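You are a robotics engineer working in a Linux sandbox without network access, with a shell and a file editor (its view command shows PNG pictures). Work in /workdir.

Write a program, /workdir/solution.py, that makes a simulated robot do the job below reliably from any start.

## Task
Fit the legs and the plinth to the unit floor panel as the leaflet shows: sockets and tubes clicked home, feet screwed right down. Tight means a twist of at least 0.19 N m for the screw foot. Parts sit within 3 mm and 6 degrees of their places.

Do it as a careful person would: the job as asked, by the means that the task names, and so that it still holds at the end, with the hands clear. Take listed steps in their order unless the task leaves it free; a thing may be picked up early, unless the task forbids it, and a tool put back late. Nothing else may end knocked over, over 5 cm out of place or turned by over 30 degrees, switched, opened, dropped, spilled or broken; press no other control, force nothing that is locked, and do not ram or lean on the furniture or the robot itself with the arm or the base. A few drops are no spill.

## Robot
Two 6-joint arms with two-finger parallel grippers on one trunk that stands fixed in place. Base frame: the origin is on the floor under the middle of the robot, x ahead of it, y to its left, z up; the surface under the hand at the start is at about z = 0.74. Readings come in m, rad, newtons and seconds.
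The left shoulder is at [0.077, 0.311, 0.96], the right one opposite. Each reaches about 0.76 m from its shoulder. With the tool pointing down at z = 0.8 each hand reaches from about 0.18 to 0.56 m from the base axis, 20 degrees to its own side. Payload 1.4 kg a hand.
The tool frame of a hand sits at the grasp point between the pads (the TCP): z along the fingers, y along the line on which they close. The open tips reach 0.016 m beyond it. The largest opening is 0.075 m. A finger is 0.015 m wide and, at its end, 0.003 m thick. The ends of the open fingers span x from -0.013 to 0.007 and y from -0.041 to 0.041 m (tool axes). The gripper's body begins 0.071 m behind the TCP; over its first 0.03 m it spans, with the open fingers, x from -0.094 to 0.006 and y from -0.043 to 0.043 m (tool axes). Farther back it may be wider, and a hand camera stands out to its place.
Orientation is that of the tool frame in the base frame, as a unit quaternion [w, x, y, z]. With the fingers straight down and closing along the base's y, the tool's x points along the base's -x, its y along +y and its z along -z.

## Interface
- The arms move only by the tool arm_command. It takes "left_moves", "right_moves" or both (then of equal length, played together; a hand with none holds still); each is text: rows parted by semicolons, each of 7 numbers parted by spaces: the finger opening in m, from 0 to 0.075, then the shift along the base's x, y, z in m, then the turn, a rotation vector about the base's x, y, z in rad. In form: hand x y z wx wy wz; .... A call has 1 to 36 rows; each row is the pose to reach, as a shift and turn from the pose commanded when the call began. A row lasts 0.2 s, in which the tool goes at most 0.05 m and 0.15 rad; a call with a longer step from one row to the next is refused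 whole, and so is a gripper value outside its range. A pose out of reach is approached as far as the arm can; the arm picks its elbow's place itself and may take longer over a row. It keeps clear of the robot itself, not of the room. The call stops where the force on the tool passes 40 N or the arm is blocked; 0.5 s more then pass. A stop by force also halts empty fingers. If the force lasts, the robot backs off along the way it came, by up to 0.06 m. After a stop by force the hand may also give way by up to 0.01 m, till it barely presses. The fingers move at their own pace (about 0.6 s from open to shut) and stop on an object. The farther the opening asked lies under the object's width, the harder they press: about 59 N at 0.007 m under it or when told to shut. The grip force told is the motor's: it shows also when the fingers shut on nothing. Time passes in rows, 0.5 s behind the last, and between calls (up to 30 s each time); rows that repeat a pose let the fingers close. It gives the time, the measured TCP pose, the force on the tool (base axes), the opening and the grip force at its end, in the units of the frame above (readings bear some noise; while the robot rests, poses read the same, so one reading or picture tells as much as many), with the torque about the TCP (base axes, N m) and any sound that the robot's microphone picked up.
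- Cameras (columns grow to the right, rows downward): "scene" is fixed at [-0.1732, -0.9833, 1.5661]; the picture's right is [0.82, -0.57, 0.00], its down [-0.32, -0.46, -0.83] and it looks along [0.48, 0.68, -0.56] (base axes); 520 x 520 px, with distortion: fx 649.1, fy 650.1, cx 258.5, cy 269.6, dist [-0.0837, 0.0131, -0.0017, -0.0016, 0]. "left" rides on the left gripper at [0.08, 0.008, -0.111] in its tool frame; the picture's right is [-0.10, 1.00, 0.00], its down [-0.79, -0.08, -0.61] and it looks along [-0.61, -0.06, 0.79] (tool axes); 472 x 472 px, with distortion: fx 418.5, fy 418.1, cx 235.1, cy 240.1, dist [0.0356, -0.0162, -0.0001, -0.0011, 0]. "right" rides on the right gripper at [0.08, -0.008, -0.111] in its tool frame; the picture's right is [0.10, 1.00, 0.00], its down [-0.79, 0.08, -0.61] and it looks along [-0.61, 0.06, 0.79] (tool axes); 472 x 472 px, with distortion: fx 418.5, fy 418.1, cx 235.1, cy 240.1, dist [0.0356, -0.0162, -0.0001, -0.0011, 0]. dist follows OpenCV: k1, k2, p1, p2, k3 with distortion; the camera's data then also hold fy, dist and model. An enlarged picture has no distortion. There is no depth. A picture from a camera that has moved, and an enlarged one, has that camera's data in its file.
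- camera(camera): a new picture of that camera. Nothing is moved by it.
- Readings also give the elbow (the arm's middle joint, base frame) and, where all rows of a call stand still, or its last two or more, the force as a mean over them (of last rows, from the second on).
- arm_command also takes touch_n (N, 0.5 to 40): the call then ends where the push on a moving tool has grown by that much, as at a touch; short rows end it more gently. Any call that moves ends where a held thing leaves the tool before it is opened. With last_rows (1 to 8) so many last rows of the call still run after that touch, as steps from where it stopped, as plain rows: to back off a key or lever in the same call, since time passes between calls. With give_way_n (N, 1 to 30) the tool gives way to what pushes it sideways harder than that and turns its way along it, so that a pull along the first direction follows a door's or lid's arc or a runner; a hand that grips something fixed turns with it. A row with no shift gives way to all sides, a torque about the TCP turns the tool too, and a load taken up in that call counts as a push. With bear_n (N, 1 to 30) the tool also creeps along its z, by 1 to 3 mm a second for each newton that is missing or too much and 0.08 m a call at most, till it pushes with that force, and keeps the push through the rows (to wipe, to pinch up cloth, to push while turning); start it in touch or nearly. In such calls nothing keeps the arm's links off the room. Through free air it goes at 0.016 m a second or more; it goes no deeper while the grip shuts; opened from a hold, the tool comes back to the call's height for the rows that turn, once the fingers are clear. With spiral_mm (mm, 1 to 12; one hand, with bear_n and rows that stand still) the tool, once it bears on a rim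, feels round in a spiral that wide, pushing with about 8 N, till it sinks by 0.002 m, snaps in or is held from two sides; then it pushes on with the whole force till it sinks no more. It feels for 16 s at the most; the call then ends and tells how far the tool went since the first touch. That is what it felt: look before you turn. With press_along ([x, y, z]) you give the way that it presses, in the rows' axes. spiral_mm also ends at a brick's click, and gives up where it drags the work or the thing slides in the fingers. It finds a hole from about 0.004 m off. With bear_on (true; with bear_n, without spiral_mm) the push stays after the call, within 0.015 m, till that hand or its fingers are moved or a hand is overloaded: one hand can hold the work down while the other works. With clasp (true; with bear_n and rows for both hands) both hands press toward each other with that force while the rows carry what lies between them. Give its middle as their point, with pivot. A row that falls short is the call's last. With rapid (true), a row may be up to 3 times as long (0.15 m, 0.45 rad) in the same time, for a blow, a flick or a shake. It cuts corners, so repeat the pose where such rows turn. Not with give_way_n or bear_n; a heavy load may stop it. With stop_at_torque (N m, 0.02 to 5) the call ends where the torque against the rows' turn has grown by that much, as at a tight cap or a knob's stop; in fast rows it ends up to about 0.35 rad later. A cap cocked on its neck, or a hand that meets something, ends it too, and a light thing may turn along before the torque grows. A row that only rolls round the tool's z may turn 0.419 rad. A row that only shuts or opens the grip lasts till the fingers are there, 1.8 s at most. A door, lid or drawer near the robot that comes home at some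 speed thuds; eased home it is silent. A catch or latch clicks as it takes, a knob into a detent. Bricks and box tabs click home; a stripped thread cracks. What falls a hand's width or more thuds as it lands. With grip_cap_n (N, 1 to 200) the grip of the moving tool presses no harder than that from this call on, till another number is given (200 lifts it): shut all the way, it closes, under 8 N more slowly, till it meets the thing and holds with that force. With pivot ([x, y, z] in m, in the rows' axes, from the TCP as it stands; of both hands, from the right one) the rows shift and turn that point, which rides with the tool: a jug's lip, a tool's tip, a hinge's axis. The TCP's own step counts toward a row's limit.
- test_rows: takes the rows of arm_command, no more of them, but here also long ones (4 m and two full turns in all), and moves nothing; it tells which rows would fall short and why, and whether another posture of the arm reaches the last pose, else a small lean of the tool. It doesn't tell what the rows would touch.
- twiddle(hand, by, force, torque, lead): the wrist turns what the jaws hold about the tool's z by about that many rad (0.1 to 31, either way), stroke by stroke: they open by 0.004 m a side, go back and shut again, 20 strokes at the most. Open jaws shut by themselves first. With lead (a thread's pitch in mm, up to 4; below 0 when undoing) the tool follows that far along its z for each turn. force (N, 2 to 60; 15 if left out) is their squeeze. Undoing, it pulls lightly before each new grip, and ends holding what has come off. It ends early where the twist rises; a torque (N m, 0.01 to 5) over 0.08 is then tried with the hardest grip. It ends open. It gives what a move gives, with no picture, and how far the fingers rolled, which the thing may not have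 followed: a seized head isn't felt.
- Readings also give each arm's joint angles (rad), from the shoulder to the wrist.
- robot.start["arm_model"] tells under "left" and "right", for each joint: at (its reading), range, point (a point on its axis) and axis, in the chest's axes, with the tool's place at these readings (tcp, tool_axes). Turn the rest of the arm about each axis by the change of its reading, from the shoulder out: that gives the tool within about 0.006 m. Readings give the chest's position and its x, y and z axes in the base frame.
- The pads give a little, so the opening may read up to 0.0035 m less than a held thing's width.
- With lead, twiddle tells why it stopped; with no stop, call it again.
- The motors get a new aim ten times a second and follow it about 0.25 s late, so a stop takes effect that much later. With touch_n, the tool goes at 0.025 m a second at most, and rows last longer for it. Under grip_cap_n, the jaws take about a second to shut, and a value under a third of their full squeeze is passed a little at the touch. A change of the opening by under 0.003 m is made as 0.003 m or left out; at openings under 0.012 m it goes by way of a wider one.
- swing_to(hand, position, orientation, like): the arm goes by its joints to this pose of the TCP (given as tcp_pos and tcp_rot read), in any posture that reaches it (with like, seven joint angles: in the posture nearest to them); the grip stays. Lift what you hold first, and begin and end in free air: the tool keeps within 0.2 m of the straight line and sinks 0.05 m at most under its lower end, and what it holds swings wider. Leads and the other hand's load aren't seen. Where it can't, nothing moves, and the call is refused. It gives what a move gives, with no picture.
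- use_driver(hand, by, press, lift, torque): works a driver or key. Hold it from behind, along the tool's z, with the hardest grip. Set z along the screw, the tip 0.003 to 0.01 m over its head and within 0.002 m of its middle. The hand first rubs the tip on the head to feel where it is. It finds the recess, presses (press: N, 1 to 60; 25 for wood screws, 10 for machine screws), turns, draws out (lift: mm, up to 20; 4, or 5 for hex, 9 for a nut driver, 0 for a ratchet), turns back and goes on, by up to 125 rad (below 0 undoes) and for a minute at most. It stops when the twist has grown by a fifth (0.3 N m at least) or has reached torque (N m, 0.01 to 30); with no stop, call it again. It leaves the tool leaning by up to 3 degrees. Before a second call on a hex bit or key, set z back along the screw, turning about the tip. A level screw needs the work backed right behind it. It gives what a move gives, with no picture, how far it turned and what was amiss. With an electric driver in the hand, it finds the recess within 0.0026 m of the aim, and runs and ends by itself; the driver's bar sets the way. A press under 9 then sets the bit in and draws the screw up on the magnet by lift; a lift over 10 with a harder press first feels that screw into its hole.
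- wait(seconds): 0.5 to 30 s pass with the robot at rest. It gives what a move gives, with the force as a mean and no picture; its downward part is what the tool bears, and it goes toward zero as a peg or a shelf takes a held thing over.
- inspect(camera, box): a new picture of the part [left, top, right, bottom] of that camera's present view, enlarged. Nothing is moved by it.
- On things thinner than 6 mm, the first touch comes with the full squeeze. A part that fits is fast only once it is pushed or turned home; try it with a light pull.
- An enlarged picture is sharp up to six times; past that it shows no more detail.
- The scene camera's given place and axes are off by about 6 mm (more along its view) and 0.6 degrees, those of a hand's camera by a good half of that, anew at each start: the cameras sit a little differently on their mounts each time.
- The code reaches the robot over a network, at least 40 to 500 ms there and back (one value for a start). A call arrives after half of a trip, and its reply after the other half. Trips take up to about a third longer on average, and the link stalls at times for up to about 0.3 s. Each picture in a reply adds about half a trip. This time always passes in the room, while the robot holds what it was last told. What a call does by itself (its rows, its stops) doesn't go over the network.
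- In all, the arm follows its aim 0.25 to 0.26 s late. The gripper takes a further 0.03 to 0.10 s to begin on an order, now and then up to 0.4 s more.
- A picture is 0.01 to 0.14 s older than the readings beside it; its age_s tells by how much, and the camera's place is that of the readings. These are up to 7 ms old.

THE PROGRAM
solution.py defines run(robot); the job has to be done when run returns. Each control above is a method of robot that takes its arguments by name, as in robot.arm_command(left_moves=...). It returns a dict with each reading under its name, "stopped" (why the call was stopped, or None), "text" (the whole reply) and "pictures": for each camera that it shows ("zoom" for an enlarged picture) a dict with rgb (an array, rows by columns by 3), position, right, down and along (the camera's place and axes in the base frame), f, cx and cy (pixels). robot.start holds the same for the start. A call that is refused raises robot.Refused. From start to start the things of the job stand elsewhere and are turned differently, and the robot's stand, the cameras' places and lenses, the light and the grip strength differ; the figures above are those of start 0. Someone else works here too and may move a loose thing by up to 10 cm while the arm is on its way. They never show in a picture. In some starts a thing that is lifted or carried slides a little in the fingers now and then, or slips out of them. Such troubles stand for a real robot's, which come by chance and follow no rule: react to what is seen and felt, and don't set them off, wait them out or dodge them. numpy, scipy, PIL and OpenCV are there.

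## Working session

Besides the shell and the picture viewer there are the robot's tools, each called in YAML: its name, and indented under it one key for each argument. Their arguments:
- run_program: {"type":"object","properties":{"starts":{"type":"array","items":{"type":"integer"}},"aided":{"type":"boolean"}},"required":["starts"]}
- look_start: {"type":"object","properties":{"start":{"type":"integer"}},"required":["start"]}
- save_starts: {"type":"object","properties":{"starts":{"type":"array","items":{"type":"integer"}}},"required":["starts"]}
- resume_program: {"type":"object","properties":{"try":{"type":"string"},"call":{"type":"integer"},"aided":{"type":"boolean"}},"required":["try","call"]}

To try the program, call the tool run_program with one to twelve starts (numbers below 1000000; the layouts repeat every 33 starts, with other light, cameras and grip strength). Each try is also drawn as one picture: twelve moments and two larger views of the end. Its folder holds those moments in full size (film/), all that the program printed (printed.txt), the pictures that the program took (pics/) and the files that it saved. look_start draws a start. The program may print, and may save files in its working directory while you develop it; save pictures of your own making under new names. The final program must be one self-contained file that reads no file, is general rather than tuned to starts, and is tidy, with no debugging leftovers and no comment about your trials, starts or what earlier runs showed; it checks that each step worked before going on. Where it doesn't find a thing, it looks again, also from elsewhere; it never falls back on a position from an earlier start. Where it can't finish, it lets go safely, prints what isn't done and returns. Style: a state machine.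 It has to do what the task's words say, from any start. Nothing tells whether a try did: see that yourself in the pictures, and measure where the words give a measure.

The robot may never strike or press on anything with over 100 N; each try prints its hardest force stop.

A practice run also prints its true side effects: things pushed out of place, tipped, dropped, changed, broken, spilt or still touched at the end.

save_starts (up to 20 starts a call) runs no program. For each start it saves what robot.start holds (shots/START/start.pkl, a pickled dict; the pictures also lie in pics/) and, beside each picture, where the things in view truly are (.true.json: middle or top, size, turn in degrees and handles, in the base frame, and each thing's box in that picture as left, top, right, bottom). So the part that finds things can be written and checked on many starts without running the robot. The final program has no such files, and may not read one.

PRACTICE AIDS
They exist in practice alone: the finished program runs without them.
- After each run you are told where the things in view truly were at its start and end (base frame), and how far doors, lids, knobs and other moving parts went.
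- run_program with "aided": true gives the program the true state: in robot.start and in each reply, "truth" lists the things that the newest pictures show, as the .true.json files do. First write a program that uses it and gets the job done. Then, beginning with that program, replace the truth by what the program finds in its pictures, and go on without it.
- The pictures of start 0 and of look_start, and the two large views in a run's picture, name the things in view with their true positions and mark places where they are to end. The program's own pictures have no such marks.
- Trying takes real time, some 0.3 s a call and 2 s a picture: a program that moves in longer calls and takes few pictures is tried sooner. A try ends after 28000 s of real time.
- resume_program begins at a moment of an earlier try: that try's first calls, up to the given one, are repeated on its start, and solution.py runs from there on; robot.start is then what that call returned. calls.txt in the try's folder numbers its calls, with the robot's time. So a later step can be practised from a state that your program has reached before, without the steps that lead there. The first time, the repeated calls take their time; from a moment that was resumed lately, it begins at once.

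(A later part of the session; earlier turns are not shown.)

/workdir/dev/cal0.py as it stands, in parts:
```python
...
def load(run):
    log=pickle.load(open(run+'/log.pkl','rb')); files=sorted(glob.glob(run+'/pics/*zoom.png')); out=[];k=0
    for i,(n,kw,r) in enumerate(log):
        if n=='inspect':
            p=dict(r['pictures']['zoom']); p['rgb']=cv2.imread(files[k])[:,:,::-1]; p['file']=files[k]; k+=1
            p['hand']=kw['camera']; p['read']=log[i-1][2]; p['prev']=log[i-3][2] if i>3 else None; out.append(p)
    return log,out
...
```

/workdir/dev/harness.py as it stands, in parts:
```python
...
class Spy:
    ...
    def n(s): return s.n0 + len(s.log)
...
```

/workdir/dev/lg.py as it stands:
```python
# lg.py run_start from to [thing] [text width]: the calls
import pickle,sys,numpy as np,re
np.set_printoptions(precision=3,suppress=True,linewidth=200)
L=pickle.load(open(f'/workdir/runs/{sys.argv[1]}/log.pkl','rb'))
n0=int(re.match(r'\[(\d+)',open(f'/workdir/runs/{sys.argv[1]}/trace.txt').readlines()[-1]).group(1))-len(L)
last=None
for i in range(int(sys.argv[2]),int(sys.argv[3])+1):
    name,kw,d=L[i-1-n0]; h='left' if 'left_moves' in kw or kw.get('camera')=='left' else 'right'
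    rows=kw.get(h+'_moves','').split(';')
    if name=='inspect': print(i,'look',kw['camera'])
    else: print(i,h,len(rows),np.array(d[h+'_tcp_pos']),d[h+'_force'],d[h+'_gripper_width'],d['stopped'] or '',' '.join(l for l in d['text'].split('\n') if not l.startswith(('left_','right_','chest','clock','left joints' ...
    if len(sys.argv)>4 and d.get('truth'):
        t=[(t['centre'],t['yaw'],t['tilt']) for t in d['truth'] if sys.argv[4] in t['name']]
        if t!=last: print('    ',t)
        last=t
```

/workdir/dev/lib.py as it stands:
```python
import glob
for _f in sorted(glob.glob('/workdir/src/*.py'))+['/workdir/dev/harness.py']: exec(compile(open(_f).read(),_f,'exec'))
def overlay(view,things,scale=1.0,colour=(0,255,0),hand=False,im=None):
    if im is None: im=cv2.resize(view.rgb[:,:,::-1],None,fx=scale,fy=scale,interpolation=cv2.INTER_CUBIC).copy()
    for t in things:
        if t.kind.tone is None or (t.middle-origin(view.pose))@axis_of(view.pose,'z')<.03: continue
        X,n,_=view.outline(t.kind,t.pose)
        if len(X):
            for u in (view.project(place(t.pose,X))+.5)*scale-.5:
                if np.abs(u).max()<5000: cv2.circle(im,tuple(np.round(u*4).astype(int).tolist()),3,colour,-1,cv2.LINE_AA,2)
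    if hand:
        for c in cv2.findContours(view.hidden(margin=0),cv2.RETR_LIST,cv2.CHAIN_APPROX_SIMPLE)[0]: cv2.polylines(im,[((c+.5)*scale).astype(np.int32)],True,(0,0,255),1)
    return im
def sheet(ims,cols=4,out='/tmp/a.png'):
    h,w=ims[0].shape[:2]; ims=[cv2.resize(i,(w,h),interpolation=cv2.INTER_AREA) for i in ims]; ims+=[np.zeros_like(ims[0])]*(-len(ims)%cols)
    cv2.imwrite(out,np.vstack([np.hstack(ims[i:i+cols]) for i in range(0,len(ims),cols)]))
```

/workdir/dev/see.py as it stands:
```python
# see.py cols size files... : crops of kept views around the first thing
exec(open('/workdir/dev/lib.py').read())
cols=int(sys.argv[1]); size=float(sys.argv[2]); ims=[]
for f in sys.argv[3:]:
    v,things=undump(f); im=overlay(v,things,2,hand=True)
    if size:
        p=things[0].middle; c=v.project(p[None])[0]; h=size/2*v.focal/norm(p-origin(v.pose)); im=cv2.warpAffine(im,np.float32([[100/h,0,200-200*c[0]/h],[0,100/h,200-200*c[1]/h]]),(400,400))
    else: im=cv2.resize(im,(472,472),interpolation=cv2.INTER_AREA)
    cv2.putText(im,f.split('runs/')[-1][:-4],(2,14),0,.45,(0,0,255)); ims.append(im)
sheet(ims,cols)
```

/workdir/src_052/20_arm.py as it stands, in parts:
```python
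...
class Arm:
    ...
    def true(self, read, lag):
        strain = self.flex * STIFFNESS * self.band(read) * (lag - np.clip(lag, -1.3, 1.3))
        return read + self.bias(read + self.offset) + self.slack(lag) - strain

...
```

```bash
cd /workdir; python3 dev/lg.py 052_start130 1060 1073 plinth 220; grep -n -A45 "CARRY" runs/052_start114/trace.txt | cut -c1-180 | head -75; python3 dev/see.py 3 0.5 runs/052_start130/v_105[1-3]_board* runs/052_start130/v_10[67]*_board*
```

```text
1060 left 3 [0.729 0.098 0.818] [13.4, -1.6, -2.9] 0.0562  
     [([0.6, -0.211, 0.79], -90.0, 0), ([0.608, -0.001, 0.79], -92.0, 0), ([0.738, -0.044, 0.805], -84.0, 0), ([0.752, -0.043, 0.754], -84.0, 0)]
1061 left 1 [0.729 0.097 0.819] [11.4, -1.9, 0.4] 0.0363  
1062 left 4 [0.728 0.093 0.819] [11.1, 3.8, 0.4] 0.0363  
1063 left 3 [0.727 0.094 0.82 ] [-11.6, 8.5, -0.4] 0.0367  
     [([0.6, -0.211, 0.79], -90.0, 0), ([0.608, -0.001, 0.79], -92.0, 0), ([0.737, -0.044, 0.805], -84.0, 1), ([0.751, -0.043, 0.754], -84.0, 0)]
1064 look right
1065 left 12 [0.726 0.094 0.859] [0.4, 6.4, -5.5] 0.0359  
     [([0.6, -0.211, 0.79], -90.0, 0), ([0.608, -0.001, 0.79], -92.0, 0), ([0.738, -0.045, 0.844], -83.0, 2), ([0.747, -0.043, 0.754], -83.0, 0)]
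1066 left 5 [0.713 0.081 0.862] [1.7, 4.7, -6.9] 0.0331  
     [([0.6, -0.211, 0.79], -90.0, 0), ([0.608, -0.001, 0.79], -92.0, 0), ([0.725, -0.058, 0.848], -83.0, 2), ([0.747, -0.043, 0.754], -83.0, 0)]
1067 left 5 [0.701 0.072 0.864] [-13.9, 5.8, -1.6] 0.0316  
     [([0.6, -0.211, 0.79], -90.0, 0), ([0.608, -0.001, 0.79], -92.0, 0), ([0.71, -0.066, 0.839], -84.0, 2), ([0.747, -0.043, 0.754], -83.0, 0)]
1068 left 5 [0.689 0.07  0.851] [2.0, 0.0, -0.3] 0.0296 stopped in row 4 (right hand): the held thing left the tool; the commanded pose is now the measured one stopped in row 4 (right hand): the held thing left the tool; the commanded pose is now the measured one
     [([0.6, -0.211, 0.79], -90.0, 0), ([0.608, -0.001, 0.79], -92.0, 0), ([0.692, -0.068, 0.814], -84.0, 8), ([0.747, -0.043, 0.754], -83.0, 0)]
1069 look left
     [([0.6, -0.211, 0.79], -90.0, 0), ([0.608, -0.001, 0.79], -92.0, 0), ([0.695, -0.068, 0.814], -82.0, 8), ([0.747, -0.043, 0.754], -83.0, 0)]
1070 look right
     [([0.6, -0.211, 0.79], -90.0, 0), ([0.608, -0.001, 0.79], -92.0, 0), ([0.701, -0.07, 0.812], -78.0, 8), ([0.748, -0.043, 0.754], -82.0, 0)]
1071 left 7 [0.688 0.037 0.893] [-0.9, 0.3, 0.4] 0.0074 stopped in row 7 (left hand): the held thing left the tool; the commanded pose is now the measured one stopped in row 7 (left hand): the held thing left the tool; the commanded pose is now the measured one
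     [([0.6, -0.211, 0.79], -90.0, 0), ([0.608, -0.002, 0.79], -92.0, 0), ([0.764, -0.069, 0.783], -102.0, 90), ([0.793, -0.039, 0.754], -99.0, 0)]
1072 left 3 [0.686 0.047 0.916] [10.5, -2.3, -0.3] 0.0  
1073 right 8 [ 0.674 -0.232  0.952] [9.0, -0.6, -0.2] 0.0  
428:[869 1784s] CARRY right x0.13 h0.100 t72 m55>30 blind0.5 | left x-0.14 h0.110 t80 m45>30 blind0.7 cost 14.9 z0.80 final
429-[872 1793s]   board right [ 3.  5. -1. 11. 16.  7.] 67 0.7700
430-[874 1799s]   board left [ 6.  2. -1. 16. 10. 22.] 56 0.8800
431-[881 1811s]   shut [(0.049, 0.0483, array([-1.,  1., -4.,  1.,  3., -0.])), (0.0391, 0.0381, array([-3., -1., -7.,  8., 23., -7.]))]
432-[882 1813s]   clasped [(0.0499, array([-2.,  2., -3.,  3.,  7., -0.])), (0.0391, array([ -6.,  -7.,  -7.,   8.,  22., -25.]))]
433-[884 1815s]   TRUE short navy plinth [-5.3  8.9  1.3] yaw 6 tilt 0 panel [0.493, -0.1] -92.0000
434-[886 1820s]   carried [0.0366, 0.035] [ 2.  3. -3. 51.  3. -4.]
435-[887 1822s]   carried [0.034, 0.0334] [  1.  -6.  -1. -20.   7.  15.]
436-[888 1824s]   carried [0.0306, 0.032] [  2.  -8.  -1. -33.   4.  20.]
437-[889 1826s]   carried [0.0304, 0.0306] [ 0. -5. -4. -3.  8. 18.]
438-[890 1827s]   carried [0.0278, 0.0297] [  3.  -7.  -4. -15.  -1.  25.]
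439-[891 1830s]   ! arm_command stopped in row 4 (right hand): the held thing left the tool; the commanded pose is now the measured one | stopped in row 4 (right hand): the held th
440-[891 1830s] SETBACK take_plinth a part slipped out of the right hand 
441-[892 1831s] SETBACK recover a part slipped out of the left hand 
442-[899 1850s]   find_panel 2 [-1.7  2.5  0.   0.   0.   8.9] [np.float64(0.99), np.float64(0.93)]
443-[931 1910s]   former []
444-[931 1910s] survey 15 0 missing []
445-[934 1914s]   leg 0 [ -3.7  -0.9  -1.4 -10.8   3.8   0. ] 200 0.7700
446-[934 1914s]   clip 0 -0.8000 47.0000 47.0000 28.0000
447-[935 1914s]   TRUE plinth clip [-1.3 -0.6  0. ] yaw -1 tilt 0 panel [0.493, -0.1] -92.0000
448-[939 1927s]   leg 1 [-1.4  0.2 -1.3 10.1 -2.5  0. ] 210 0.7600
449-[939 1927s]   clip 1 0.1000 70.0000 70.0000 22.0000
450-[940 1927s]   TRUE plinth clip [-1.  -0.3  0. ] yaw 1 tilt 0 panel [0.493, -0.1] -92.0000
451-[943 1939s]   relocate plinth [-24.  20.  -3.  79.  96. 336.] 91 0.4200
452:[943 1939s] CARRY right x0.14 h0.085 t72 m50>20 blind0.2 | left x-0.15 h0.076 t68 m10>10 blind0.0 cost 7.8 z0.80 final
453-[946 1950s]   board right [  5.   2. -10.  -9.  -9.  -2.] 21 0.1900
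454-[946 1950s] SETBACK take_plinth the plinth is not where it was 
455-[950 1959s]   find_panel 2 [0.2 1.3 0.  0.  0.  5.3] [np.float64(0.94), np.float64(0.88)]
456-[991 2025s]   former [('plinth', np.float64(0.23))]
457-[991 2025s] survey 20 0 missing [('plinth', 1)]
458-[994 2030s]   leg 0 [ -2.2  -3.3  -1.1 -10.    1.1   0. ] 210 0.6900
459-[994 2030s]   clip 0 -0.9000 57.0000 57.0000 31.0000
460-[995 2030s]   TRUE plinth clip [-1.3 -0.6  0. ] yaw -1 tilt 0 panel [0.493, -0.1] -92.0000
461-[998 2037s]   leg 1 [-1.9 -3.5 -0.  -3.1  2.5 -0. ] 206 0.6500
462-[998 2037s]   clip 1 3.6000 38.0000 38.0000 22.0000
463-[999 2037s]   TRUE plinth clip [-0.3 -0.3  0. ] yaw 1 tilt 0 panel [0.493, -0.1] -92.0000
464-[1002 2049s]   relocate plinth [  0.  -0.  -4. -15.   3.  -4.] 214 0.9800
465:[1002 2049s] CARRY right x0.14 h0.098 t76 m40>30 blind0.5 | left x-0.15 h0.076 t68 m10>10 blind0.0 cost 6.8 z0.80 final
466-[1005 2059s]   board right [ 1.  4.  2.  3. 21. -2.] 100 0.8200
467-[1007 2064s]   board left [-0.  0. -0. 16. 19. -5.] 141 0.6500
468-[1014 2077s]   shut [(0.0352, 0.0344, array([ 0., -2., -5.,  2., 13., -0.])), (0.0193, 0.0197, array([-0., -1., -0.,  2.,  6.,  3.]))]
469-[1015 2079s]   clasped [(0.035, array([-0., -1., -4.,  2., 17.,  3.])), (0.0191, array([-1., -2., -0.,  1., 10.,  3.]))]
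470-[1017 2080s]   TRUE short navy plinth [-3.2  3.3  3.7] yaw 17 tilt 1 panel [0.493, -0.1] -92.0000
471-[1019 2084s]   carried [0.0322, 0.0186] [-2. -2. -1.  4. -1.  8.]
472-[1020 2086s]   carried [0.0306, 0.0189] [-2. -2. -0.  7.  1.  4.]
473-[1021 2087s]   carried [0.029, 0.0189] [ 0. -2.  1.  3. -5.  7.]
474-[1022 2089s]   carried [0.0276, 0.0189] [ 0. -2.  1.  0. -8.  7.]
475-[1023 2089s]   board left [ 0. -1.  3.  1. 16.  7.] 121 0.7700
476-[1024 2089s]   board right [ 0.  3.  3.  1. 29.  4.] 177 0.7300
477-[1025 2092s]   settle [  0.8  -0.2   2.7  -9.5 -12.5   1.8] [0.0276, 0.0189]
478-[1026 2093s]   settle [-2.7  0.4 -1.4 -2.4 12.3 -0. ] [0.0276, 0.0189]
479-[1027 2093s]   board left [-1. -4.  0.  1. -7. -4.] 87 0.5600
480-[1028 2093s]   board right [-0.  3. -0. -0. 11. -3.] 175 0.7700
481-[1028 2093s]   leg 0 [-2.7 -3.5 -0.4  3.1  0.5 -0. ] 75 0.7300
482-[1028 2093s]   leg 1 [-2.  -0.3 -0.2  0.9  4.9  0. ] 75 0.7900
483-[1028 2093s]   eyes [ 0.4 -2.1 -0.6 -1.5 -0.6] [1.7 0.5 0.8 0.6 1.3] pins off [[-0.7, 11.5, 12.0], [2.2, 10.3, 12.6]]
484-[1029 2093s]   TRUE short navy plinth [-4.7 10.6 27. ] yaw 0 tilt 1 panel [0.493, -0.1] -92.0000
485-[1030 2096s]   settle [ -2.5  -1.1  -3.7 -10.2  13.8   3.1] [0.0276, 0.0186]
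486-[1031 2097s]   settle [ 1.9  0.2  1.4  2.7 -7.8  2.2] [0.0276, 0.0186]
487-[1032 2097s]   board left [ 0. -1.  1. -8. -6.  5.] 114 0.7400
488-[1033 2097s]   board right [ 0.  3.  0. -6. 10.  6.] 150 0.7900
489-[1033 2097s]   leg 0 [-2.9 -5.  -0.  -0.3 -3.1  0. ] 92 0.7500
490-[1033 2097s]   leg 1 [-3.4 -5.7 -3.2 -8.1  9.8 -0. ] 91 0.9400
491-[1033 2097s]   eyes [ 1.3 -2.7  0.1 -1.4 -3.5] [1.7 0.5 0.6 0.6 0.9] pins off [[-3.4, 7.8, 7.8], [-0.5, 8.6, 12.2]]
492-[1034 2097s]   TRUE short navy plinth [-4.6  6.6 24. ] yaw 1 tilt 1 panel [0.493, -0.1] -92.0000
493-[1035 2100s]   settle [  1.3  -1.3   2.9   5.8 -11.3  -1.6] [0.0274, 0.0184]
494-[1036 2102s]   settle [-1.7  1.5 -1.2  5.5  3.8  0.4] [0.0274, 0.0184]
495-[1037 2103s]   settle [ 0.5  0.6  0.2  6.   5.8 -2.3] [0.0274, 0.0186]
496-[1038 2104s]   settle [ 1.   0.7 -3.   2.9  7.  -1.8] [0.0274, 0.0186]
497-[1039 2105s]   settle [-2.1  1.2 -1.  -0.3  5.1 -4.5] [0.0274, 0.0186]
498-[1040 2107s]   settle [ 2.1 -0.8  1.9 -8.  -6.   0. ] [0.0276, 0.0186]
499-[1042 2110s]   peck 1 [1.5 0. ] [[-2.1, -0.5, -12.8], [0.8, -0.5, -11.0]] [ True  True] -2.9000
500-[1044 2110s]   TRULY dabbed [-2.2 -2.3  1. ] tilt 0 | clip0 z0 yaw 4 tilt 1 | clip1 z1 yaw 3 tilt 5
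501-[1049 2119s]   stood [[-0.0, 0.8, -15.2], [-0.0, 0.4, -11.7]]
502-[1055 2126s]   TRULY free [-1.3 -1.3 -0. ] tilt 0 | clip0 z1 yaw 1 tilt 5 | clip1 z0 yaw 2 tilt 0
```

View /tmp/a.png

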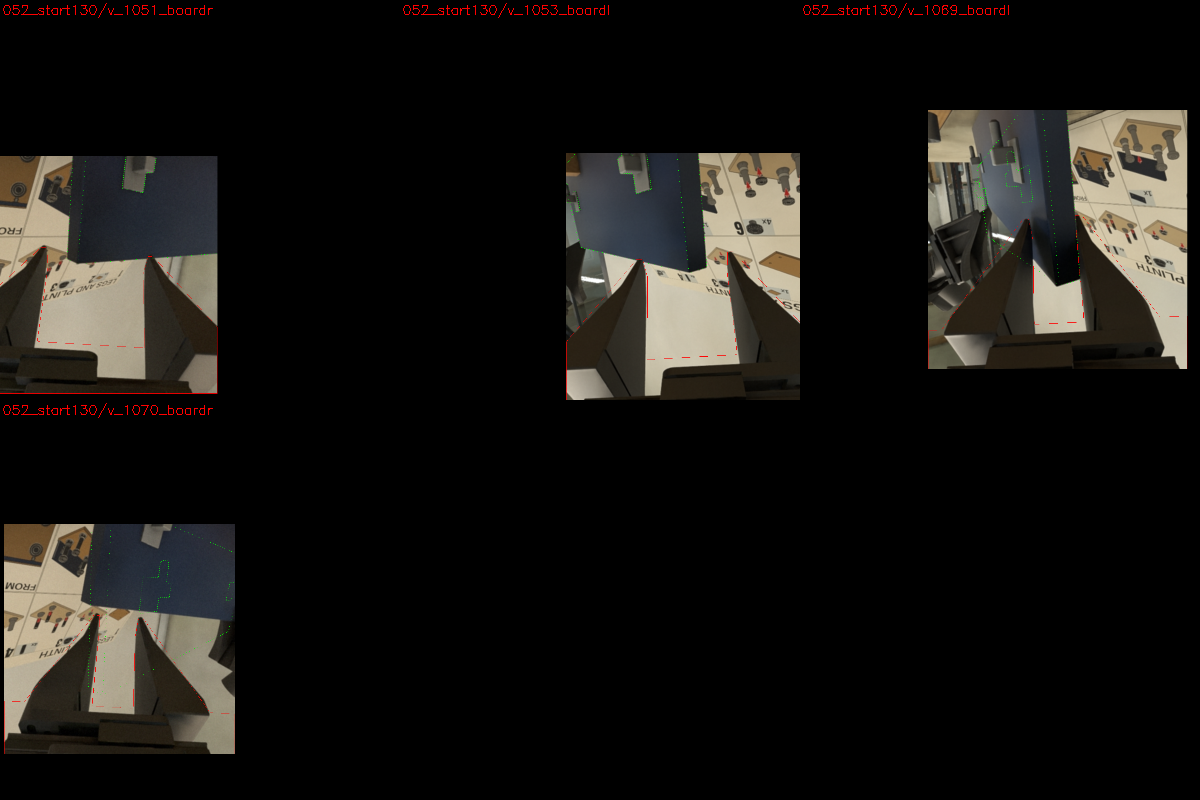

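```bash
cd /workdir; cat src/20_arm.py src/60_rig.py src/30_things.py
```

```text
# ---------------------------------------------------------------- the arms

UPPER_ARM = 0.264
FOREARM = np.array([0.245, 0.06])
WRIST = 0.074
HAND = shift(0.1663, 0, -0.044) @ spin("y", np.pi / 2)
LOWEST = np.array([-2.0, -1.0, -1.5, -1.536, -1.536, -2.059])
HIGHEST = np.array([2.0, 2.0, 1.45, 1.536, 1.536, 2.059])
STIFFNESS = np.array([80.0, 80.0, 80.0, 10.0, 10.0, 10.0])
OPEN = 0.075


class Arm:
    """Kinematics of one arm, and the gap between its readings, its commands and where it truly is.

    The links lie off the readings by an offset, by sag under their weight and by play in the gears.
    aim is the command that stands. The readings trail it by a droop and by up to a dead band; lag says how much of
    that (-1 to 1) is taken up, and more is a push on something. push is the force and torque that the tool is to
    put on what it touches. failures are the tool poses at which a grip came to nothing.
    """

    GEAR_PLAY = np.array([0.14, 0.09, 0.03, 0.0, 0.07, 0.02]) * DEG
    FRICTION = np.array([0.38, 0.3, 0.55, 0.68, 0.72, 0.74]) * DEG
    LOAD_FRICTION = np.array([0, 0.125, 0.08, 0.45, 0.8, 0]) * DEG
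    DROOP_GAIN = np.array([0.05, 0.35, 0.45, 0.5, 0.15, 0.1])

    def __init__(self, name, start):
        self.name = name
        self.side = 1 if name == "left" else -1
        self.base = np.array([0.06, 0.3 * self.side, 0.96])
        self.offset, self.droop, self.stiction = np.zeros(6), np.zeros(6), np.ones(6)
        self.flex = np.array([0.05, 0.05, 0.05, 1.0, 0.7, 0.7]) * DEG
        self.opening = OPEN
        self.load, self.held_width = None, 0.0
        self.push, self.failures = None, []
        self.note(start)
        self.aim, self.unsure = self.read, np.full(6, 0.1)
        self.given_mount = inverse(self.forward(self.read)) @ camera_pose(start["pictures"][name])
        self.mount = self.given_mount

    def note(self, reply):
        q = reply[self.name + "_joint angles"]
        self.read = np.array([-self.side * q[0], q[1], q[3] - np.pi / 2, q[4],
                              self.side * (q[5] - np.pi / 2), -self.side * q[6]])
        self.force = np.array(reply[self.name + "_force"])
        self.torque = np.array(reply[self.name + "_ft_torque"])
        self.width = reply[self.name + "_gripper_width"]

    def links(self, joints):
        """The frames behind each joint, and the tool's."""
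        q = np.moveaxis(joints, -1, 0)
        steps = [shift(*self.base) @ spin("z", q[0]), shift(0.02) @ spin("y", q[1]),
                 shift(z=UPPER_ARM) @ spin("y", q[2]), shift(FOREARM[0], 0, FOREARM[1]) @ spin("y", q[3]),
                 shift(WRIST) @ spin("z", q[4]), spin("x", q[5]), HAND]
        return list(itertools.accumulate(steps, np.matmul))

    def forward(self, joints):
        return self.links(joints)[-1]

    def solve(self, tool):
        """Joint angles for tool poses, and how far (rad) they keep from all limits; below 0: out of reach."""
        wrist = tool @ inverse(HAND)
        x, y, z = np.moveaxis(origin(wrist) - self.base, -1, 0)
        swing = np.arctan2(y, x)
        m = spin("z", -swing) @ wrist
        pitch = np.arctan2(-m[..., 2, 0], m[..., 0, 0])
        pitch = np.where(pitch < -2, pitch + 2 * np.pi, pitch)
        out, rise = np.hypot(x, y) - 0.02 - WRIST * np.cos(pitch), z + WRIST * np.sin(pitch)
        span, fore = np.hypot(out, rise), norm(FOREARM)
        at_shoulder = np.arccos(np.clip((UPPER_ARM ** 2 + span ** 2 - fore ** 2) / (2 * UPPER_ARM * span), -1, 1))
        at_wrist = np.arccos(np.clip((fore ** 2 + span ** 2 - UPPER_ARM ** 2) / (2 * fore * span), -1, 1))
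        shoulder = np.pi / 2 - np.arctan2(rise, out) - at_shoulder
        slope = np.arctan2(FOREARM[1], FOREARM[0]) - np.arctan2(rise, out) + at_wrist
        joints = np.stack([swing, shoulder, slope - shoulder, pitch - slope, np.arcsin(np.clip(m[..., 1, 0], -1, 1)),
                           np.arctan2(-m[..., 1, 2], m[..., 1, 1])], -1)
        read = joints - self.offset
        room = np.minimum(read - LOWEST, HIGHEST - read).min(-1)
        room = np.minimum(room, 1.4 - np.abs(joints[..., 4]))
        return joints, np.minimum(room, 8 * (UPPER_ARM + fore - span))

    def gravity(self, joints):
        links = self.links(joints)
        weights = [(origin(links[2]), 1.15), (origin(links[3]), 0.75), (origin(links[4]), 0.55),
                   (origin(links[5]) + 0.06 * axis_of(links[5], "x"), 0.7)]
        moments = [sum(np.sum(axis_of(links[j], axis) * np.cross(at - origin(links[j]), -9.81 * mass * UP), -1)
                       for at, mass in weights[min(max(j - 1, 0), 3):]) for j, axis in enumerate("zyyyzx")]
        return np.stack(moments, -1)

    def moments(self, joints, push):
        """The joint torques that make the tool push with a force and a torque."""
        links = self.links(joints)
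        return np.stack([np.sum(axis_of(link, axis) * (np.cross(origin(links[-1]) - origin(link), push[:3]) + push[3:]), -1)
                         for link, axis in zip(links, "zyyyzx")], -1)

    def bias(self, joints):
        return self.offset + self.flex * self.gravity(joints)

    def band(self, joints):
        return self.stiction * (self.FRICTION + self.LOAD_FRICTION * np.abs(self.gravity(joints)))

    def slack(self, lag):
        return -self.GEAR_PLAY * np.clip(lag, -1, 1)

    def true(self, read, lag):
        strain = self.flex * STIFFNESS * self.band(read) * (lag - np.clip(lag, -1.3, 1.3))
        return read + self.bias(read + self.offset) + self.slack(lag) - strain

    @property
    def joints(self):
        return self.true(self.read, self.lag)

    @property
    def tool(self):
        return self.forward(self.joints)

    @property
    def lag(self):
        return (self.aim - self.read - self.droop) / self.band(self.read)

    @property
    def vagueness(self):
        """How much coarser the tool is placed because the arm is nearly stretched."""
        return 0.003 * np.clip((-0.6 - self.read[2]) / 0.25, 0, 1)

    @property
    def span(self):
        """How far the fingers will be apart."""
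        return self.width if self.load else self.opening

    def aims(self, path):
        """Commands that take the links along a path of true joint angles, and the lag at each."""
        joints = np.vstack([self.joints, path])
        wanted = joints - self.bias(joints)
        lags = [np.clip(self.lag, -1.3, 1.3)]
        for step in np.diff(wanted, axis=0):
            lags.append(np.clip(lags[-1] + step / (0.08 * DEG), np.minimum(lags[-1], -1), np.maximum(lags[-1], 1)))
        lags = np.array(lags)
        aims = wanted - self.slack(lags) + lags * self.band(wanted) + self.droop
        if self.push is not None:
            aims += (1 / STIFFNESS + self.flex) * self.moments(joints, self.push)
        return np.vstack([self.aim, np.clip(aims[1:], LOWEST + 0.004, HIGHEST - 0.004)]), lags

    def observe(self, reply, aim, lag):
        """Takes the readings after a command, and learns from the joints that it dragged through free air.

        After a stop (no aim) the robot commands about the pose it has got to.
        """
        before = self.read
        self.note(reply)
        if aim is None:
            self.aim, self.unsure = self.read, np.full(6, 0.8)
            return
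        self.aim = aim
        dragged = (np.abs(self.read - before) > 0.3 * DEG) & (np.abs(lag) > 0.95) & (self.push is None)
        miss = dragged * (self.lag - np.sign(lag))
        if np.abs(miss).max() > 2.5:
            self.unsure = np.full(6, 0.8)
        self.aim = aim - self.unsure * miss * self.band(self.read)
        miss = (1 - self.unsure) * np.clip(miss, -1, 1)
        self.droop = self.droop + self.DROOP_GAIN * miss * self.band(self.read)
        self.stiction = self.stiction * (1 + 0.05 * miss * np.sign(lag))
        self.unsure = np.maximum(self.unsure / (1 + dragged * self.unsure), 0.04)


def drive(robot, paths, hold=2, **options):
    """Sends arms along paths of true joint angles (of equal length) and returns the last reply."""
    plans = {arm: np.hstack(arm.aims(np.atleast_2d(path))) for arm, path in paths.items()}
    needs = []
    for arm, plan in plans.items():
        tools = arm.forward(plan[:, :6])
        steps = between(tools[:-1], tools[1:])
        needs += [norm(steps[:, :3]) / 0.045, norm(steps[:, 3:]) / 0.135]
    counts = np.max(needs, 0).astype(int) + 1
    ticks = np.concatenate([[0]] + [k + np.arange(1, n + 1) / n for k, n in enumerate(counts)] + [[len(counts)] * hold])
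    plans = {arm: np.array([np.interp(ticks, np.arange(len(plan)), column) for column in plan.T]).T
             for arm, plan in plans.items()}
    for first in range(0, len(ticks) - 1, 36):
        last = min(first + 36, len(ticks) - 1)
        moves = {}
        for arm, plan in plans.items():
            tools = arm.forward(plan[first:last + 1, :6])
            moves[arm.name + "_moves"] = as_rows(arm.opening, between(tools[0], tools[1:]))
        reply = robot.arm_command(**moves, **options)
        if "out of reach" in reply["text"]:
            reply = dict(reply, stopped="out of reach")
        for arm, plan in plans.items():
            arm.observe(reply, None if reply["stopped"] else plan[last, :6], plan[last, 6:])
        if reply["stopped"]:
            break
    return reply


def as_rows(opening, twists):
    return "; ".join(" ".join(f"{value:.5f}" for value in (opening, *twist)) for twist in twists)


def camera_pose(picture):
    pose = shift(*picture["position"])
    pose[:3, :3] = Rotation.from_matrix(np.c_[picture["right"], picture["down"], picture["along"]]).as_matrix()
    return pose
# ---------------------------------------------------------------- moving and looking

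class Rig:
    """Both arms with their cameras, and what is known of the things around them."""

    def __init__(self, robot):
        self.robot = robot
        self.arms = [Arm(name, robot.start) for name in ("right", "left")]
        self.casts = {"right": 0.3, "left": 0.3}
        self.frames = {name: picture["rgb"].shape[:2] for name, picture in robot.start["pictures"].items()}
        self.latest = {}
        self.panel, self.clicks = None, 0
        self.things = [Thing(PLATFORM, shift())]

    def other(self, arm):
        return self.arms[1 - self.arms.index(arm)]

    def obstacles(self, *left_out):
        return [thing for thing in self.things if thing not in left_out]

    def loose(self, kind):
        return [thing for thing in self.things if thing.kind is kind and thing.seat is None]

    def fitted(self, kind=None, hole=None):
        return [thing for thing in self.things if thing.seat and kind in (None, thing.kind) and hole in (None, thing.seat[1])]

    def seat(self, kind, hole):
        return self.panel.pose @ (PLINTH_SEAT if kind is PLINTH else shift(*HOLES[hole] + SEATS[kind][0] * UP))

    def place_panel(self, pose):
        """Takes a new pose of the panel, and with it of all that is fitted to it."""
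        change = shift(*origin(pose)[:2], self.panel.pose[2, 3]) @ spin("z", heading(pose)) @ inverse(self.panel.pose)
        for thing in [self.panel] + self.fitted():
            thing.pose = change @ thing.pose

    def resting(self, arm):
        return np.array([0.45 * arm.side, -0.2, 0.25, 1.35, 0, 0])

    def park(self, arm):
        if np.abs(arm.joints - self.resting(arm)).max() > 0.2:
            self.travel(arm, self.resting(arm), hold=0, alone=False)

    def move(self, paths, hold=2, **options):
        reply = drive(self.robot, paths, hold, **options)
        self.clicks += "snap" in reply["text"] or "click" in reply["text"]
        for arm in paths:
            if arm.load and arm.width < arm.held_width - 0.005:
                where, arm.load = origin(arm.tool), None
                raise Setback(f"a part slipped out of the {arm.name} hand", where)
        return reply

    def slide(self, arm, *tools, step=0.012, hold=2):
        """Goes straight from pose to pose."""
        path = np.vstack([glide(start, end, step) for start, end in zip((arm.tool,) + tools, tools)])
        return self.move({arm: arm.solve(path)[0]}, hold)

    def back_off(self, arm):
        """Draws the hand away from what it is close to."""
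        arm.push = None
        tools = way_out(arm.tool, LIFT)
        if clearance(arm, arm.joints, self.things, load=arm.load) < 0.015 and arm.solve(np.array(tools))[1].min() > 0:
            self.slide(arm, *tools)

    def set_jaws(self, openings, squeeze=FIRM):
        for arm, opening in openings.items():
            arm.opening = opening
        reply = self.robot.arm_command(**{arm.name + "_moves": as_rows(arm.opening, np.zeros((1, 6))) for arm in openings},
                                       grip_cap_n=int(squeeze))
        for arm in openings:
            arm.note(reply)

    def travel(self, arm, goal, hold=2, alone=True):
        """Goes to the joint angles through free air, slowly at the end so that no joint coasts."""
        if alone:
            self.park(self.other(arm))
        for _ in range(4):
            path = route(arm, goal, self.things + [arm_as_thing(self.other(arm))], 100)
            if path is None:
                self.back_off(arm)
                continue
            last_step = goal - np.vstack([arm.joints, path])[-2]
            if not self.move({arm: np.vstack([path[:-1], goal - np.outer((0.45, 0.15, 0), last_step)])}, hold)["stopped"]:
                return
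        raise Setback(f"no free way for the {arm.name} arm")

    def settle(self, arm, tool, within=0.0007):
        """Nudges the arm until the tool is at the pose."""
        for _ in range(3):
            miss = between(arm.tool, tool)
            if norm(miss[:3]) < within and norm(miss[3:]) < 12 * within:
                break
            self.move({arm: arm.solve(tool)[0]})

    def look(self, arm, at=None, field=0.14):
        """A picture by the arm's camera; or an enlarged one that spans so wide a field at a point."""
        box = np.array([0, 0, *self.frames[arm.name][::-1]])
        if at is not None:
            whole = self.latest[arm.name]
            seen = place(inverse(arm.tool @ arm.mount), at[None])[0]
            half = np.clip(whole.focal * field / 2 / seen[2], 45, box[2] / 2)
            middle = np.clip(whole.centre + whole.focal * seen[:2] / seen[2], half, box[2:] - half)
            box = np.r_[middle - half, middle + half].round()
        picture = self.robot.inspect(camera=arm.name, box=[int(edge) for edge in box])["pictures"]["zoom"]
        view = View(picture, arm, self.casts[arm.name])
        if at is None:
            self.latest[arm.name] = view
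        else:
            view.white = whole.white
        return view

    def can_travel(self, arm, goal):
        return route(arm, goal, self.things + [arm_as_thing(self.other(arm))]) is not None

    def tour(self, arm, postures):
        """A picture from each posture to which there is a way, nearest first."""
        postures, views = list(postures), []
        while postures:
            self.park(self.other(arm))
            goal = postures.pop(int(np.argmin([norm(joints - arm.joints) for joints in postures])))
            if self.can_travel(arm, goal):
                self.travel(arm, goal)
                views.append(self.look(arm))
        return views

    def peer(self, points, distances, facing=np.zeros(3)):
        """A picture by a free hand that shows as many of the points as can be, and looks about the given way."""
        options = []
        for arm in (arm for arm in self.arms if not arm.load):
            other = self.other(arm)
            things = self.things + [arm_as_thing(other, None if other.load else self.resting(other))]
            solid = [thing for thing in self.things if thing.kind.tone in ("black", "navy")] + things[-1:]
            for joints in viewpoints(arm, points, distances, things, 4000, margin=0.015)[:120]:
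                camera = arm.forward(joints) @ arm.mount
                merit = (self.latest[arm.name].would_show(camera, points, solid).mean() - 0.02 * norm(joints - arm.joints)
                         + 0.6 * unit(points.mean(0) - origin(camera)) @ facing)
                options.append((merit, arm, joints))
        for _, arm, joints in sorted(options, key=lambda option: -option[0])[:20]:
            if not self.other(arm).load:
                self.park(self.other(arm))
            if self.can_travel(arm, joints):
                self.travel(arm, joints, alone=False)
                return self.look(arm)
        raise Setback("no place to look from")

    def sweep(self, arm):
        """Pictures of the table ahead of the arm, from heights that are safe whatever stands there."""
        postures = []
        for bearing, out in itertools.product((-40, -10, 20), (0.24, 0.4)):
            tools = (shift(*arm.base[:2], 0.955) @ spin("z", bearing * DEG * arm.side) @ shift(out)
                     @ pointing(0, np.arange(-0.4, 0.5, 0.05)))
            joints, room = arm.solve(tools)
            postures.append(joints[np.argmax(room > 0.08)])
        return self.tour(arm, postures)

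    def cover(self, points, views, times, arms, worth=0.015, farthest=0.55):
        """More pictures, until each of the points has been seen from so many sides, or no picture is worth while."""
        options = [(view.arm, None, view.pose, view) for view in views]
        for arm in arms:
            sample = self.latest[arm.name]
            near = points[norm(points - arm.base) < 0.85]
            postures = viewpoints(arm, near, (0.22, farthest - 0.05), self.things, margin=0.015)[:250] if len(near) else []
            options += [(arm, joints, arm.forward(joints) @ arm.mount, sample) for joints in postures]
        rays = np.array([points - origin(pose) for _, _, pose, _ in options])
        solid = [thing for thing in self.things if thing.kind in (PLINTH, TUBE)]
        seen = np.array([sample.would_show(pose, points, solid) for _, _, pose, sample in options]) & (norm(rays) < farthest)
        rays, fresh, counts, chosen = rays / norm(rays)[..., None], seen.copy(), np.zeros(len(points)), []
        for turn in range(len(views) + 20):
            gains = fresh @ np.maximum(times - counts, 0)
            best = turn if turn < len(views) else int(np.argmax(gains))
            if turn >= len(views):
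                if gains[best] <= worth * len(points):
                    break
                chosen.append(options[best])
            counts += fresh[best]
            fresh &= ~(seen[best] & (np.sum(rays * rays[best], -1) > np.cos(15 * DEG)))
        return [view for arm in arms for view in self.tour(arm, [joints for own, joints, _, _ in chosen if own is arm])]

    def find_panel(self, arms):
        """Takes the panel's pose afresh from wide views."""
        half, views = PANEL.pieces[0].half[:2], []
        table = Map(0.004, TABLE + 0.018, origin(self.panel.pose), (0.33, 0.33))
        for around, turn, times, least in ((0.0, 40, 1, 0.78), (0.0, 40, 2, 0.7), (0.1, 80, 2, 0.45)):
            points = np.column_stack(grid(*np.linspace(-half - around, half + around, 6).T, [0]))
            views += self.cover(place(self.panel.pose, points), views, times, arms, 0.08)
            rough = table.match(table.wood(views), half, heading(self.panel.pose) + np.arange(-turn, turn + 1, 2) * DEG)[1]
            options = []
            for start, favour in ((self.panel.pose, 0.05), (moved(rough, table.height * UP), 0)):
                legs = [Thing(part.kind, start @ inverse(self.panel.pose) @ part.pose) for part in self.fitted()]
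                found = Thing(PANEL, Fit(views, PANEL, start, [0.01, 0.01, 0, 0, 0, 0.04], (16, 10, 6, 4, 3), legs).pose)
                options.append((agreement(found, views, legs) + favour, found))
            quality, found = max(options, key=lambda option: option[0])
            say("  find_panel", len(views), (between(self.panel.pose, found.pose) * 1e3).round(1), [round(option[0], 2) for option in options])  # dev
            for view in views: keep(f"wide{views.index(view)}", view, [found])  # dev
            if quality > least:
                return self.place_panel(found.pose)
        raise Setback("the panel is not in sight")

    def balance(self, name, views):
        self.casts[name] = colour_cast(views)
        for view in views:
            view.cast = self.casts[name]
# ---------------------------------------------------------------- the things, as sets of convex pieces

class Piece:
    """A box in the frame of its thing, given in mm."""

    def __init__(self, xs, ys, zs):
        bounds = np.array([xs, ys, zs]) / 1000
        self.centre, self.half = bounds.mean(1), np.abs(bounds[:, 1] - bounds[:, 0]) / 2
        self.corners = self.skin = self.centre + self.half * list(itertools.product((-1, 1), repeat=3))

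    def beyond(self, offset):
        return offset - self.half

    def distance(self, points):
        beyond = self.beyond(np.abs(points - self.centre))
        return norm(np.maximum(beyond, 0)) + np.minimum(beyond.max(-1), 0)


class Drum(Piece):
    """An upright cylinder; foot and crown say how far in and how far along its two rims are cut back."""

    def __init__(self, radius, low, high, x=0, y=0, foot=(0.6, 0.6), crown=(0.6, 0.6)):
        super().__init__((x - radius, x + radius), (y - radius, y + radius), (low, high))
        around = np.c_[np.cos(np.arange(40) * np.pi / 20), np.sin(np.arange(40) * np.pi / 20)]
        rings = [(radius - foot[0], low), (radius, low + foot[1]), (radius, high - crown[1]), (radius - crown[0], high)]
        self.corners = np.vstack([np.c_[r * around + (x, y), np.full(40, z)] for r, z in rings]) / 1000
        self.skin = self.corners[40:120:5]

    def beyond(self, offset):
        return np.stack([norm(offset[..., :2]) - self.half[0], offset[..., 2] - self.half[2]], -1)


class Kind:
    """A sort of thing. looks: the parts of it whose outlines show in pictures; rests: the tilts at which it lies still."""

    def __init__(self, name, tone, pieces, rests=(0,), looks=None):
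        self.name, self.tone, self.pieces, self.rests, self.looks = name, tone, pieces, rests, looks or [self]
        self.corners = np.vstack([piece.corners for piece in pieces])
        self.middle = (self.corners.min(0) + self.corners.max(0)) / 2
        self.radius = norm(self.corners - self.middle).max()
        self.skin = np.vstack([piece.skin for piece in pieces])

    def resting(self, x, y, floor, yaw=0.0, tilt=0.0):
        """The pose on a floor, with the middle over x, y."""
        pose = spin("z", yaw) @ spin("y", tilt) @ shift(*-self.middle)
        return moved(pose, (x, y, floor - place(pose, self.corners)[:, 2].min()))


class Thing:
    def __init__(self, kind, pose):
        self.kind, self.pose = kind, pose
        self.seat, self.home, self.turned, self.vote = None, False, 0.0, 0.0

    @property
    def middle(self):
        return place(self.pose, self.kind.middle[None])[0]


# Panel: origin in the middle of its top, y to the plinth side. Socket: origin under the flange. Tube: origin at the
# closed end. Foot: origin at the end of the thread. Clip: origin under the ring, y to the eye. Plinth: origin in the
# middle of its face's lower edge, pins toward -y.
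HOLES = np.array([(-0.105, 0.048, 0), (0.105, 0.048, 0), (-0.105, -0.075, 0), (0.105, -0.075, 0)])
HOLE_RADIUS = 0.0075
PANEL = Kind("panel", "wood", [Piece((-150, 150), (-115, 115), (-18, 0))])
HOLDER = Kind("holder", "wood", [Piece((-80, 80), (-80, 80), (-22, 0))])
SOCKET = Kind("socket", "black", [Drum(7, -12, 0), Drum(28, 0, 3.2, foot=(0, 0), crown=(0, 0)),
                                  Drum(21.1, 3, 24, crown=(1, 1))], (0, 30, 109, 180))
TUBE = Kind("tube", "black", [Drum(16, 0, 100)], (0, 90))
FOOT = Kind("foot", "black", [Drum(11.9, 0, 16, foot=(1.8, 1.8)), Drum(16, 16, 27),
                              Drum(27.2, 26.5, 40, foot=(0.2, 0.2), crown=(7, 1.6))], (0, 59, 90, 180))
CLIP = Kind("clip", "grey", [Drum(20.8, 0, 16, foot=(0.2, 0.2), crown=(0.2, 0.2)), Piece((-5, 5), (19, 31), (0, 16)),
                             Drum(7.75, 0, 16, y=37, foot=(0.2, 0.2), crown=(0.2, 0.2))])
BRACKETS = Kind("brackets", "pale", [piece for x in (-105, 105) for piece in (
    Piece((x - 11, x + 11), (-1.5, 0), (38, 64)), Piece((x - 4.8, x + 4.8), (-14.3, 0), (41.5, 51)),
    Drum(3, 26.3, 42, x, -9.5, foot=(1.2, 1.5)))])
BOARD = Kind("board", "navy", [Piece((-150, 150), (0, 16), (0, 120))])
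PLINTH = Kind("plinth", "navy", BOARD.pieces + BRACKETS.pieces, looks=[BOARD, BRACKETS])
# How high over the panel each part sits when it is home, and how far it has then gone in.
SEATS = {SOCKET: (0.0, 0.012), TUBE: (0.0048, 0.0192), CLIP: (0.024, 0.0808), FOOT: (0.0888, 0.016)}
THREAD_LENGTH, THREAD_PITCH = 0.009, 0.003
PLINTH_SEAT = shift(y=0.0945)
PLATFORM = Kind("platform", None, [Piece((-110, 165), (-430, 430), (700, 835)), Drum(35, 830, 1600, x=-70),
                                   Drum(55, 830, 1010, 60, -300), Drum(55, 830, 1010, 60, 300)])
UNSEEN = Kind("unseen things", None, [Piece((150, 1100), (-800, 800), (700, 885)), Piece((640, 1100), (-800, 800), (700, 1100))])
UNSEEN_WALL = Kind("unseen wall", None, [Piece((-400, 1100), (590, 800), (700, 1600))])
ROOM = Kind("walls and leaflet", None, [Piece((-900, 700), (745, 900), (0, 900)), Piece((520, 700), (-900, 900), (0, 900)),
                                        Piece((295, 520), (-230, 230), (0, 80)), Piece((335, 520), (-230, 230), (0, 330))])
```

```bash
cd /workdir; grep -H "CARRY" runs/04[3-9]*/trace.txt runs/05*/trace.txt | grep -E "m(4[0-9]|5[0-9]|60)>" | cut -c6-170; cat dev/lg.py
```

```text
044_start59/trace.txt:[1195 2339s] CARRY right x0.15 h0.090 t56 m5>5 blind0.0 | left x-0.14 h0.077 t64 m45>25 blind0.2 cost 6.8 z0.80 final
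046_start69/trace.txt:[956 1926s] CARRY right x0.14 h0.098 t76 m45>25 blind0.5 | left x-0.15 h0.090 t56 m5>5 blind0.0 cost 7.5 z0.80 final
046_start81/trace.txt:[829 1647s] CARRY right x0.13 h0.098 t76 m55>25 blind0.5 | left x-0.14 h0.110 t80 m45>30 blind0.7 cost 15.1 z0.80 final
046_start91/trace.txt:[929 1858s] CARRY right x0.14 h0.077 t64 m45>25 blind0.2 | left x-0.15 h0.069 t60 m5>5 blind0.0 cost 6.8 z0.80 final
046_start92/trace.txt:[799 1592s] CARRY right x0.15 h0.090 t56 m5>5 blind0.0 | left x-0.14 h0.076 t68 m45>25 blind0.2 cost 6.8 z0.80 final
049_start43/trace.txt:[929 2088s] CARRY right x0.15 h0.108 t48 m10>10 blind0.0 | left x-0.14 h0.100 t72 m40>30 blind0.3 cost 6.3 z0.80 final
052_start114/trace.txt:[869 1784s] CARRY right x0.13 h0.100 t72 m55>30 blind0.5 | left x-0.14 h0.110 t80 m45>30 blind0.7 cost 14.9 z0.80 final
052_start114/trace.txt:[943 1939s] CARRY right x0.14 h0.085 t72 m50>20 blind0.2 | left x-0.15 h0.076 t68 m10>10 blind0.0 cost 7.8 z0.80 final
052_start114/trace.txt:[1002 2049s] CARRY right x0.14 h0.098 t76 m40>30 blind0.5 | left x-0.15 h0.076 t68 m10>10 blind0.0 cost 6.8 z0.80 final
052_start130/trace.txt:[1048 2308s] CARRY right x0.13 h0.086 t68 m55>25 blind0.2 | left x-0.14 h0.086 t68 m40>25 blind0.2 cost 12.2 z0.80 final
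# lg.py run_start from to [thing] [text width]: the calls
import pickle,sys,numpy as np,re
np.set_printoptions(precision=3,suppress=True,linewidth=200)
L=pickle.load(open(f'/workdir/runs/{sys.argv[1]}/log.pkl','rb'))
n0=int(re.match(r'\[(\d+)',open(f'/workdir/runs/{sys.argv[1]}/trace.txt').readlines()[-1]).group(1))-len(L)
last=None
for i in range(int(sys.argv[2]),int(sys.argv[3])+1):
    name,kw,d=L[i-1-n0]; h='left' if 'left_moves' in kw or kw.get('camera')=='left' else 'right'
    rows=kw.get(h+'_moves','').split(';')
    if name=='inspect': print(i,'look',kw['camera'])
    else: print(i,h,len(rows),np.array(d[h+'_tcp_pos']),d[h+'_force'],d[h+'_gripper_width'],d['stopped'] or '',' '.join(l for l in d['text'].split('\n') if not l.startswith(('left_','right_','chest','clock','left joints','right joints')))[:int(sys.argv[5]) if len(sys.argv)>5 else 100])
    if len(sys.argv)>4 and d.get('truth'):
        t=[(t['centre'],t['yaw'],t['tilt']) for t in d['truth'] if sys.argv[4] in t['name']]
        if t!=last: print('    ',t)
        last=t
```

```bash
cd /workdir; python3 - <<'E'
import json,glob
for s in range(33):
    f=glob.glob(f'shots/{s}/pics/*scene.true.json') or glob.glob(f'shots/{s}/*scene*.true.json')
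    if not f: print(s,'none'); continue
    t=json.load(open(f[0])); t=t if isinstance(t,list) else t.get('things',t)
    o=[(x['name'],x.get('centre') or x.get('middle'),x.get('size'),x.get('yaw') or x.get('turn')) for x in t if ('plinth' in x['name'] and 'clip' not in x['name']) or 'panel' in x['name']]
    print(s,*[f"{n.split()[-1]} {c} {y}" + (f" {sz}" if s==0 else '') for n,c,sz,y in o],sep=' | ')
E
python3 dev/see.py 2 0.45 runs/052_start130/v_1048_relocate.pkl runs/052_start114/v_0869_relocate.pkl
```

```text
0 | panel [0.501, -0.015, 0.749] -88.0 [0.3, 0.23, 0.018] | plinth [0.702, -0.009, 0.805] -85.0 [0.3, 0.031, 0.12]
1 | panel [0.5, -0.102, 0.749] -92.0 | plinth [0.678, -0.009, 0.805] -81.0
2 | panel [0.495, 0.05, 0.749] -90.0 | plinth [0.692, 0.115, 0.805] -89.0
3 | panel [0.424, -0.099, 0.749] -93.0 | plinth [0.652, -0.041, 0.805] -69.0
4 | panel [0.505, 0.037, 0.749] -90.0 | plinth [0.664, 0.025, 0.805] -90.0
5 | panel [0.403, -0.154, 0.749] -90.0 | plinth [0.584, -0.165, 0.805] -86.0
6 | panel [0.456, 0.017, 0.749] -90.0 | plinth [0.663, 0.012, 0.805] -97.0
7 | panel [0.445, 0.0, 0.749] -90.0 | plinth [0.641, -0.009, 0.805] -95.0
8 | panel [0.505, -0.099, 0.749] -89.0 | plinth [0.663, -0.1, 0.805] -90.0
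9 | panel [0.458, -0.145, 0.749] -89.0 | plinth [0.635, -0.132, 0.805] -99.0
10 | panel [0.414, -0.04, 0.749] -92.0 | plinth [0.654, -0.02, 0.805] -106.0
11 | panel [0.407, -0.161, 0.749] -91.0 | plinth [0.646, -0.17, 0.805] -90.0
12 | panel [0.463, -0.045, 0.749] -6.0 | plinth [0.672, -0.074, 0.805] -89.0
13 | panel [0.445, -0.1, 0.749] -90.0 | plinth [0.648, -0.098, 0.805] -80.0
14 | panel [0.445, 0.2, 0.749] -90.0 | plinth [0.645, 0.139, 0.805] -96.0
15 | panel [0.495, -0.1, 0.749] -90.0 | plinth [0.758, -0.09, 0.8] -86.0
16 | panel [0.445, -0.05, 0.749] -90.0 | plinth [0.636, -0.085, 0.805] -106.0
17 | panel [0.454, -0.067, 0.749] -88.0 | plinth [0.619, -0.135, 0.805] -90.0
18 | panel [0.404, -0.15, 0.749] -90.0 | plinth [0.587, -0.127, 0.805] -81.0
19 | panel [0.545, -0.05, 0.749] -90.0 | plinth [0.711, -0.035, 0.805] -85.0
20 | panel [0.414, 0.118, 0.749] -92.0 | plinth [0.618, 0.07, 0.805] -94.0
21 | panel [0.425, -0.006, 0.749] -87.0 | plinth [0.658, 0.005, 0.805] -78.0
22 | panel [0.429, -0.043, 0.749] -92.0 | plinth [0.662, -0.029, 0.805] -82.0
23 | panel [0.468, -0.149, 0.749] -87.0 | plinth [0.65, -0.144, 0.805] -88.0
24 | panel [0.395, 0.05, 0.749] -90.0 | plinth [0.652, 0.123, 0.8] -90.0
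25 | panel [0.445, -0.1, 0.749] -90.0 | plinth [0.634, -0.15, 0.805] -73.0
26 | panel [0.434, 0.057, 0.749] -90.0 | plinth [0.63, 0.159, 0.805] -107.0
27 | panel [0.455, 0.058, 0.749] -2.0 | plinth [0.66, 0.064, 0.805] -90.0
28 | panel [0.424, -0.107, 0.749] -96.0 | plinth [0.628, -0.083, 0.805] -102.0
29 | panel [0.49, -0.05, 0.749] -97.0 | plinth [0.681, -0.009, 0.805] -96.0
30 | panel [0.397, -0.162, 0.749] -93.0 | plinth [0.573, -0.119, 0.805] -83.0
31 | panel [0.549, -0.106, 0.749] -90.0 | plinth [0.738, -0.044, 0.805] -84.0
32 | panel [0.475, 0.053, 0.749] -86.0 | plinth [0.696, -0.012, 0.805] -98.0
```

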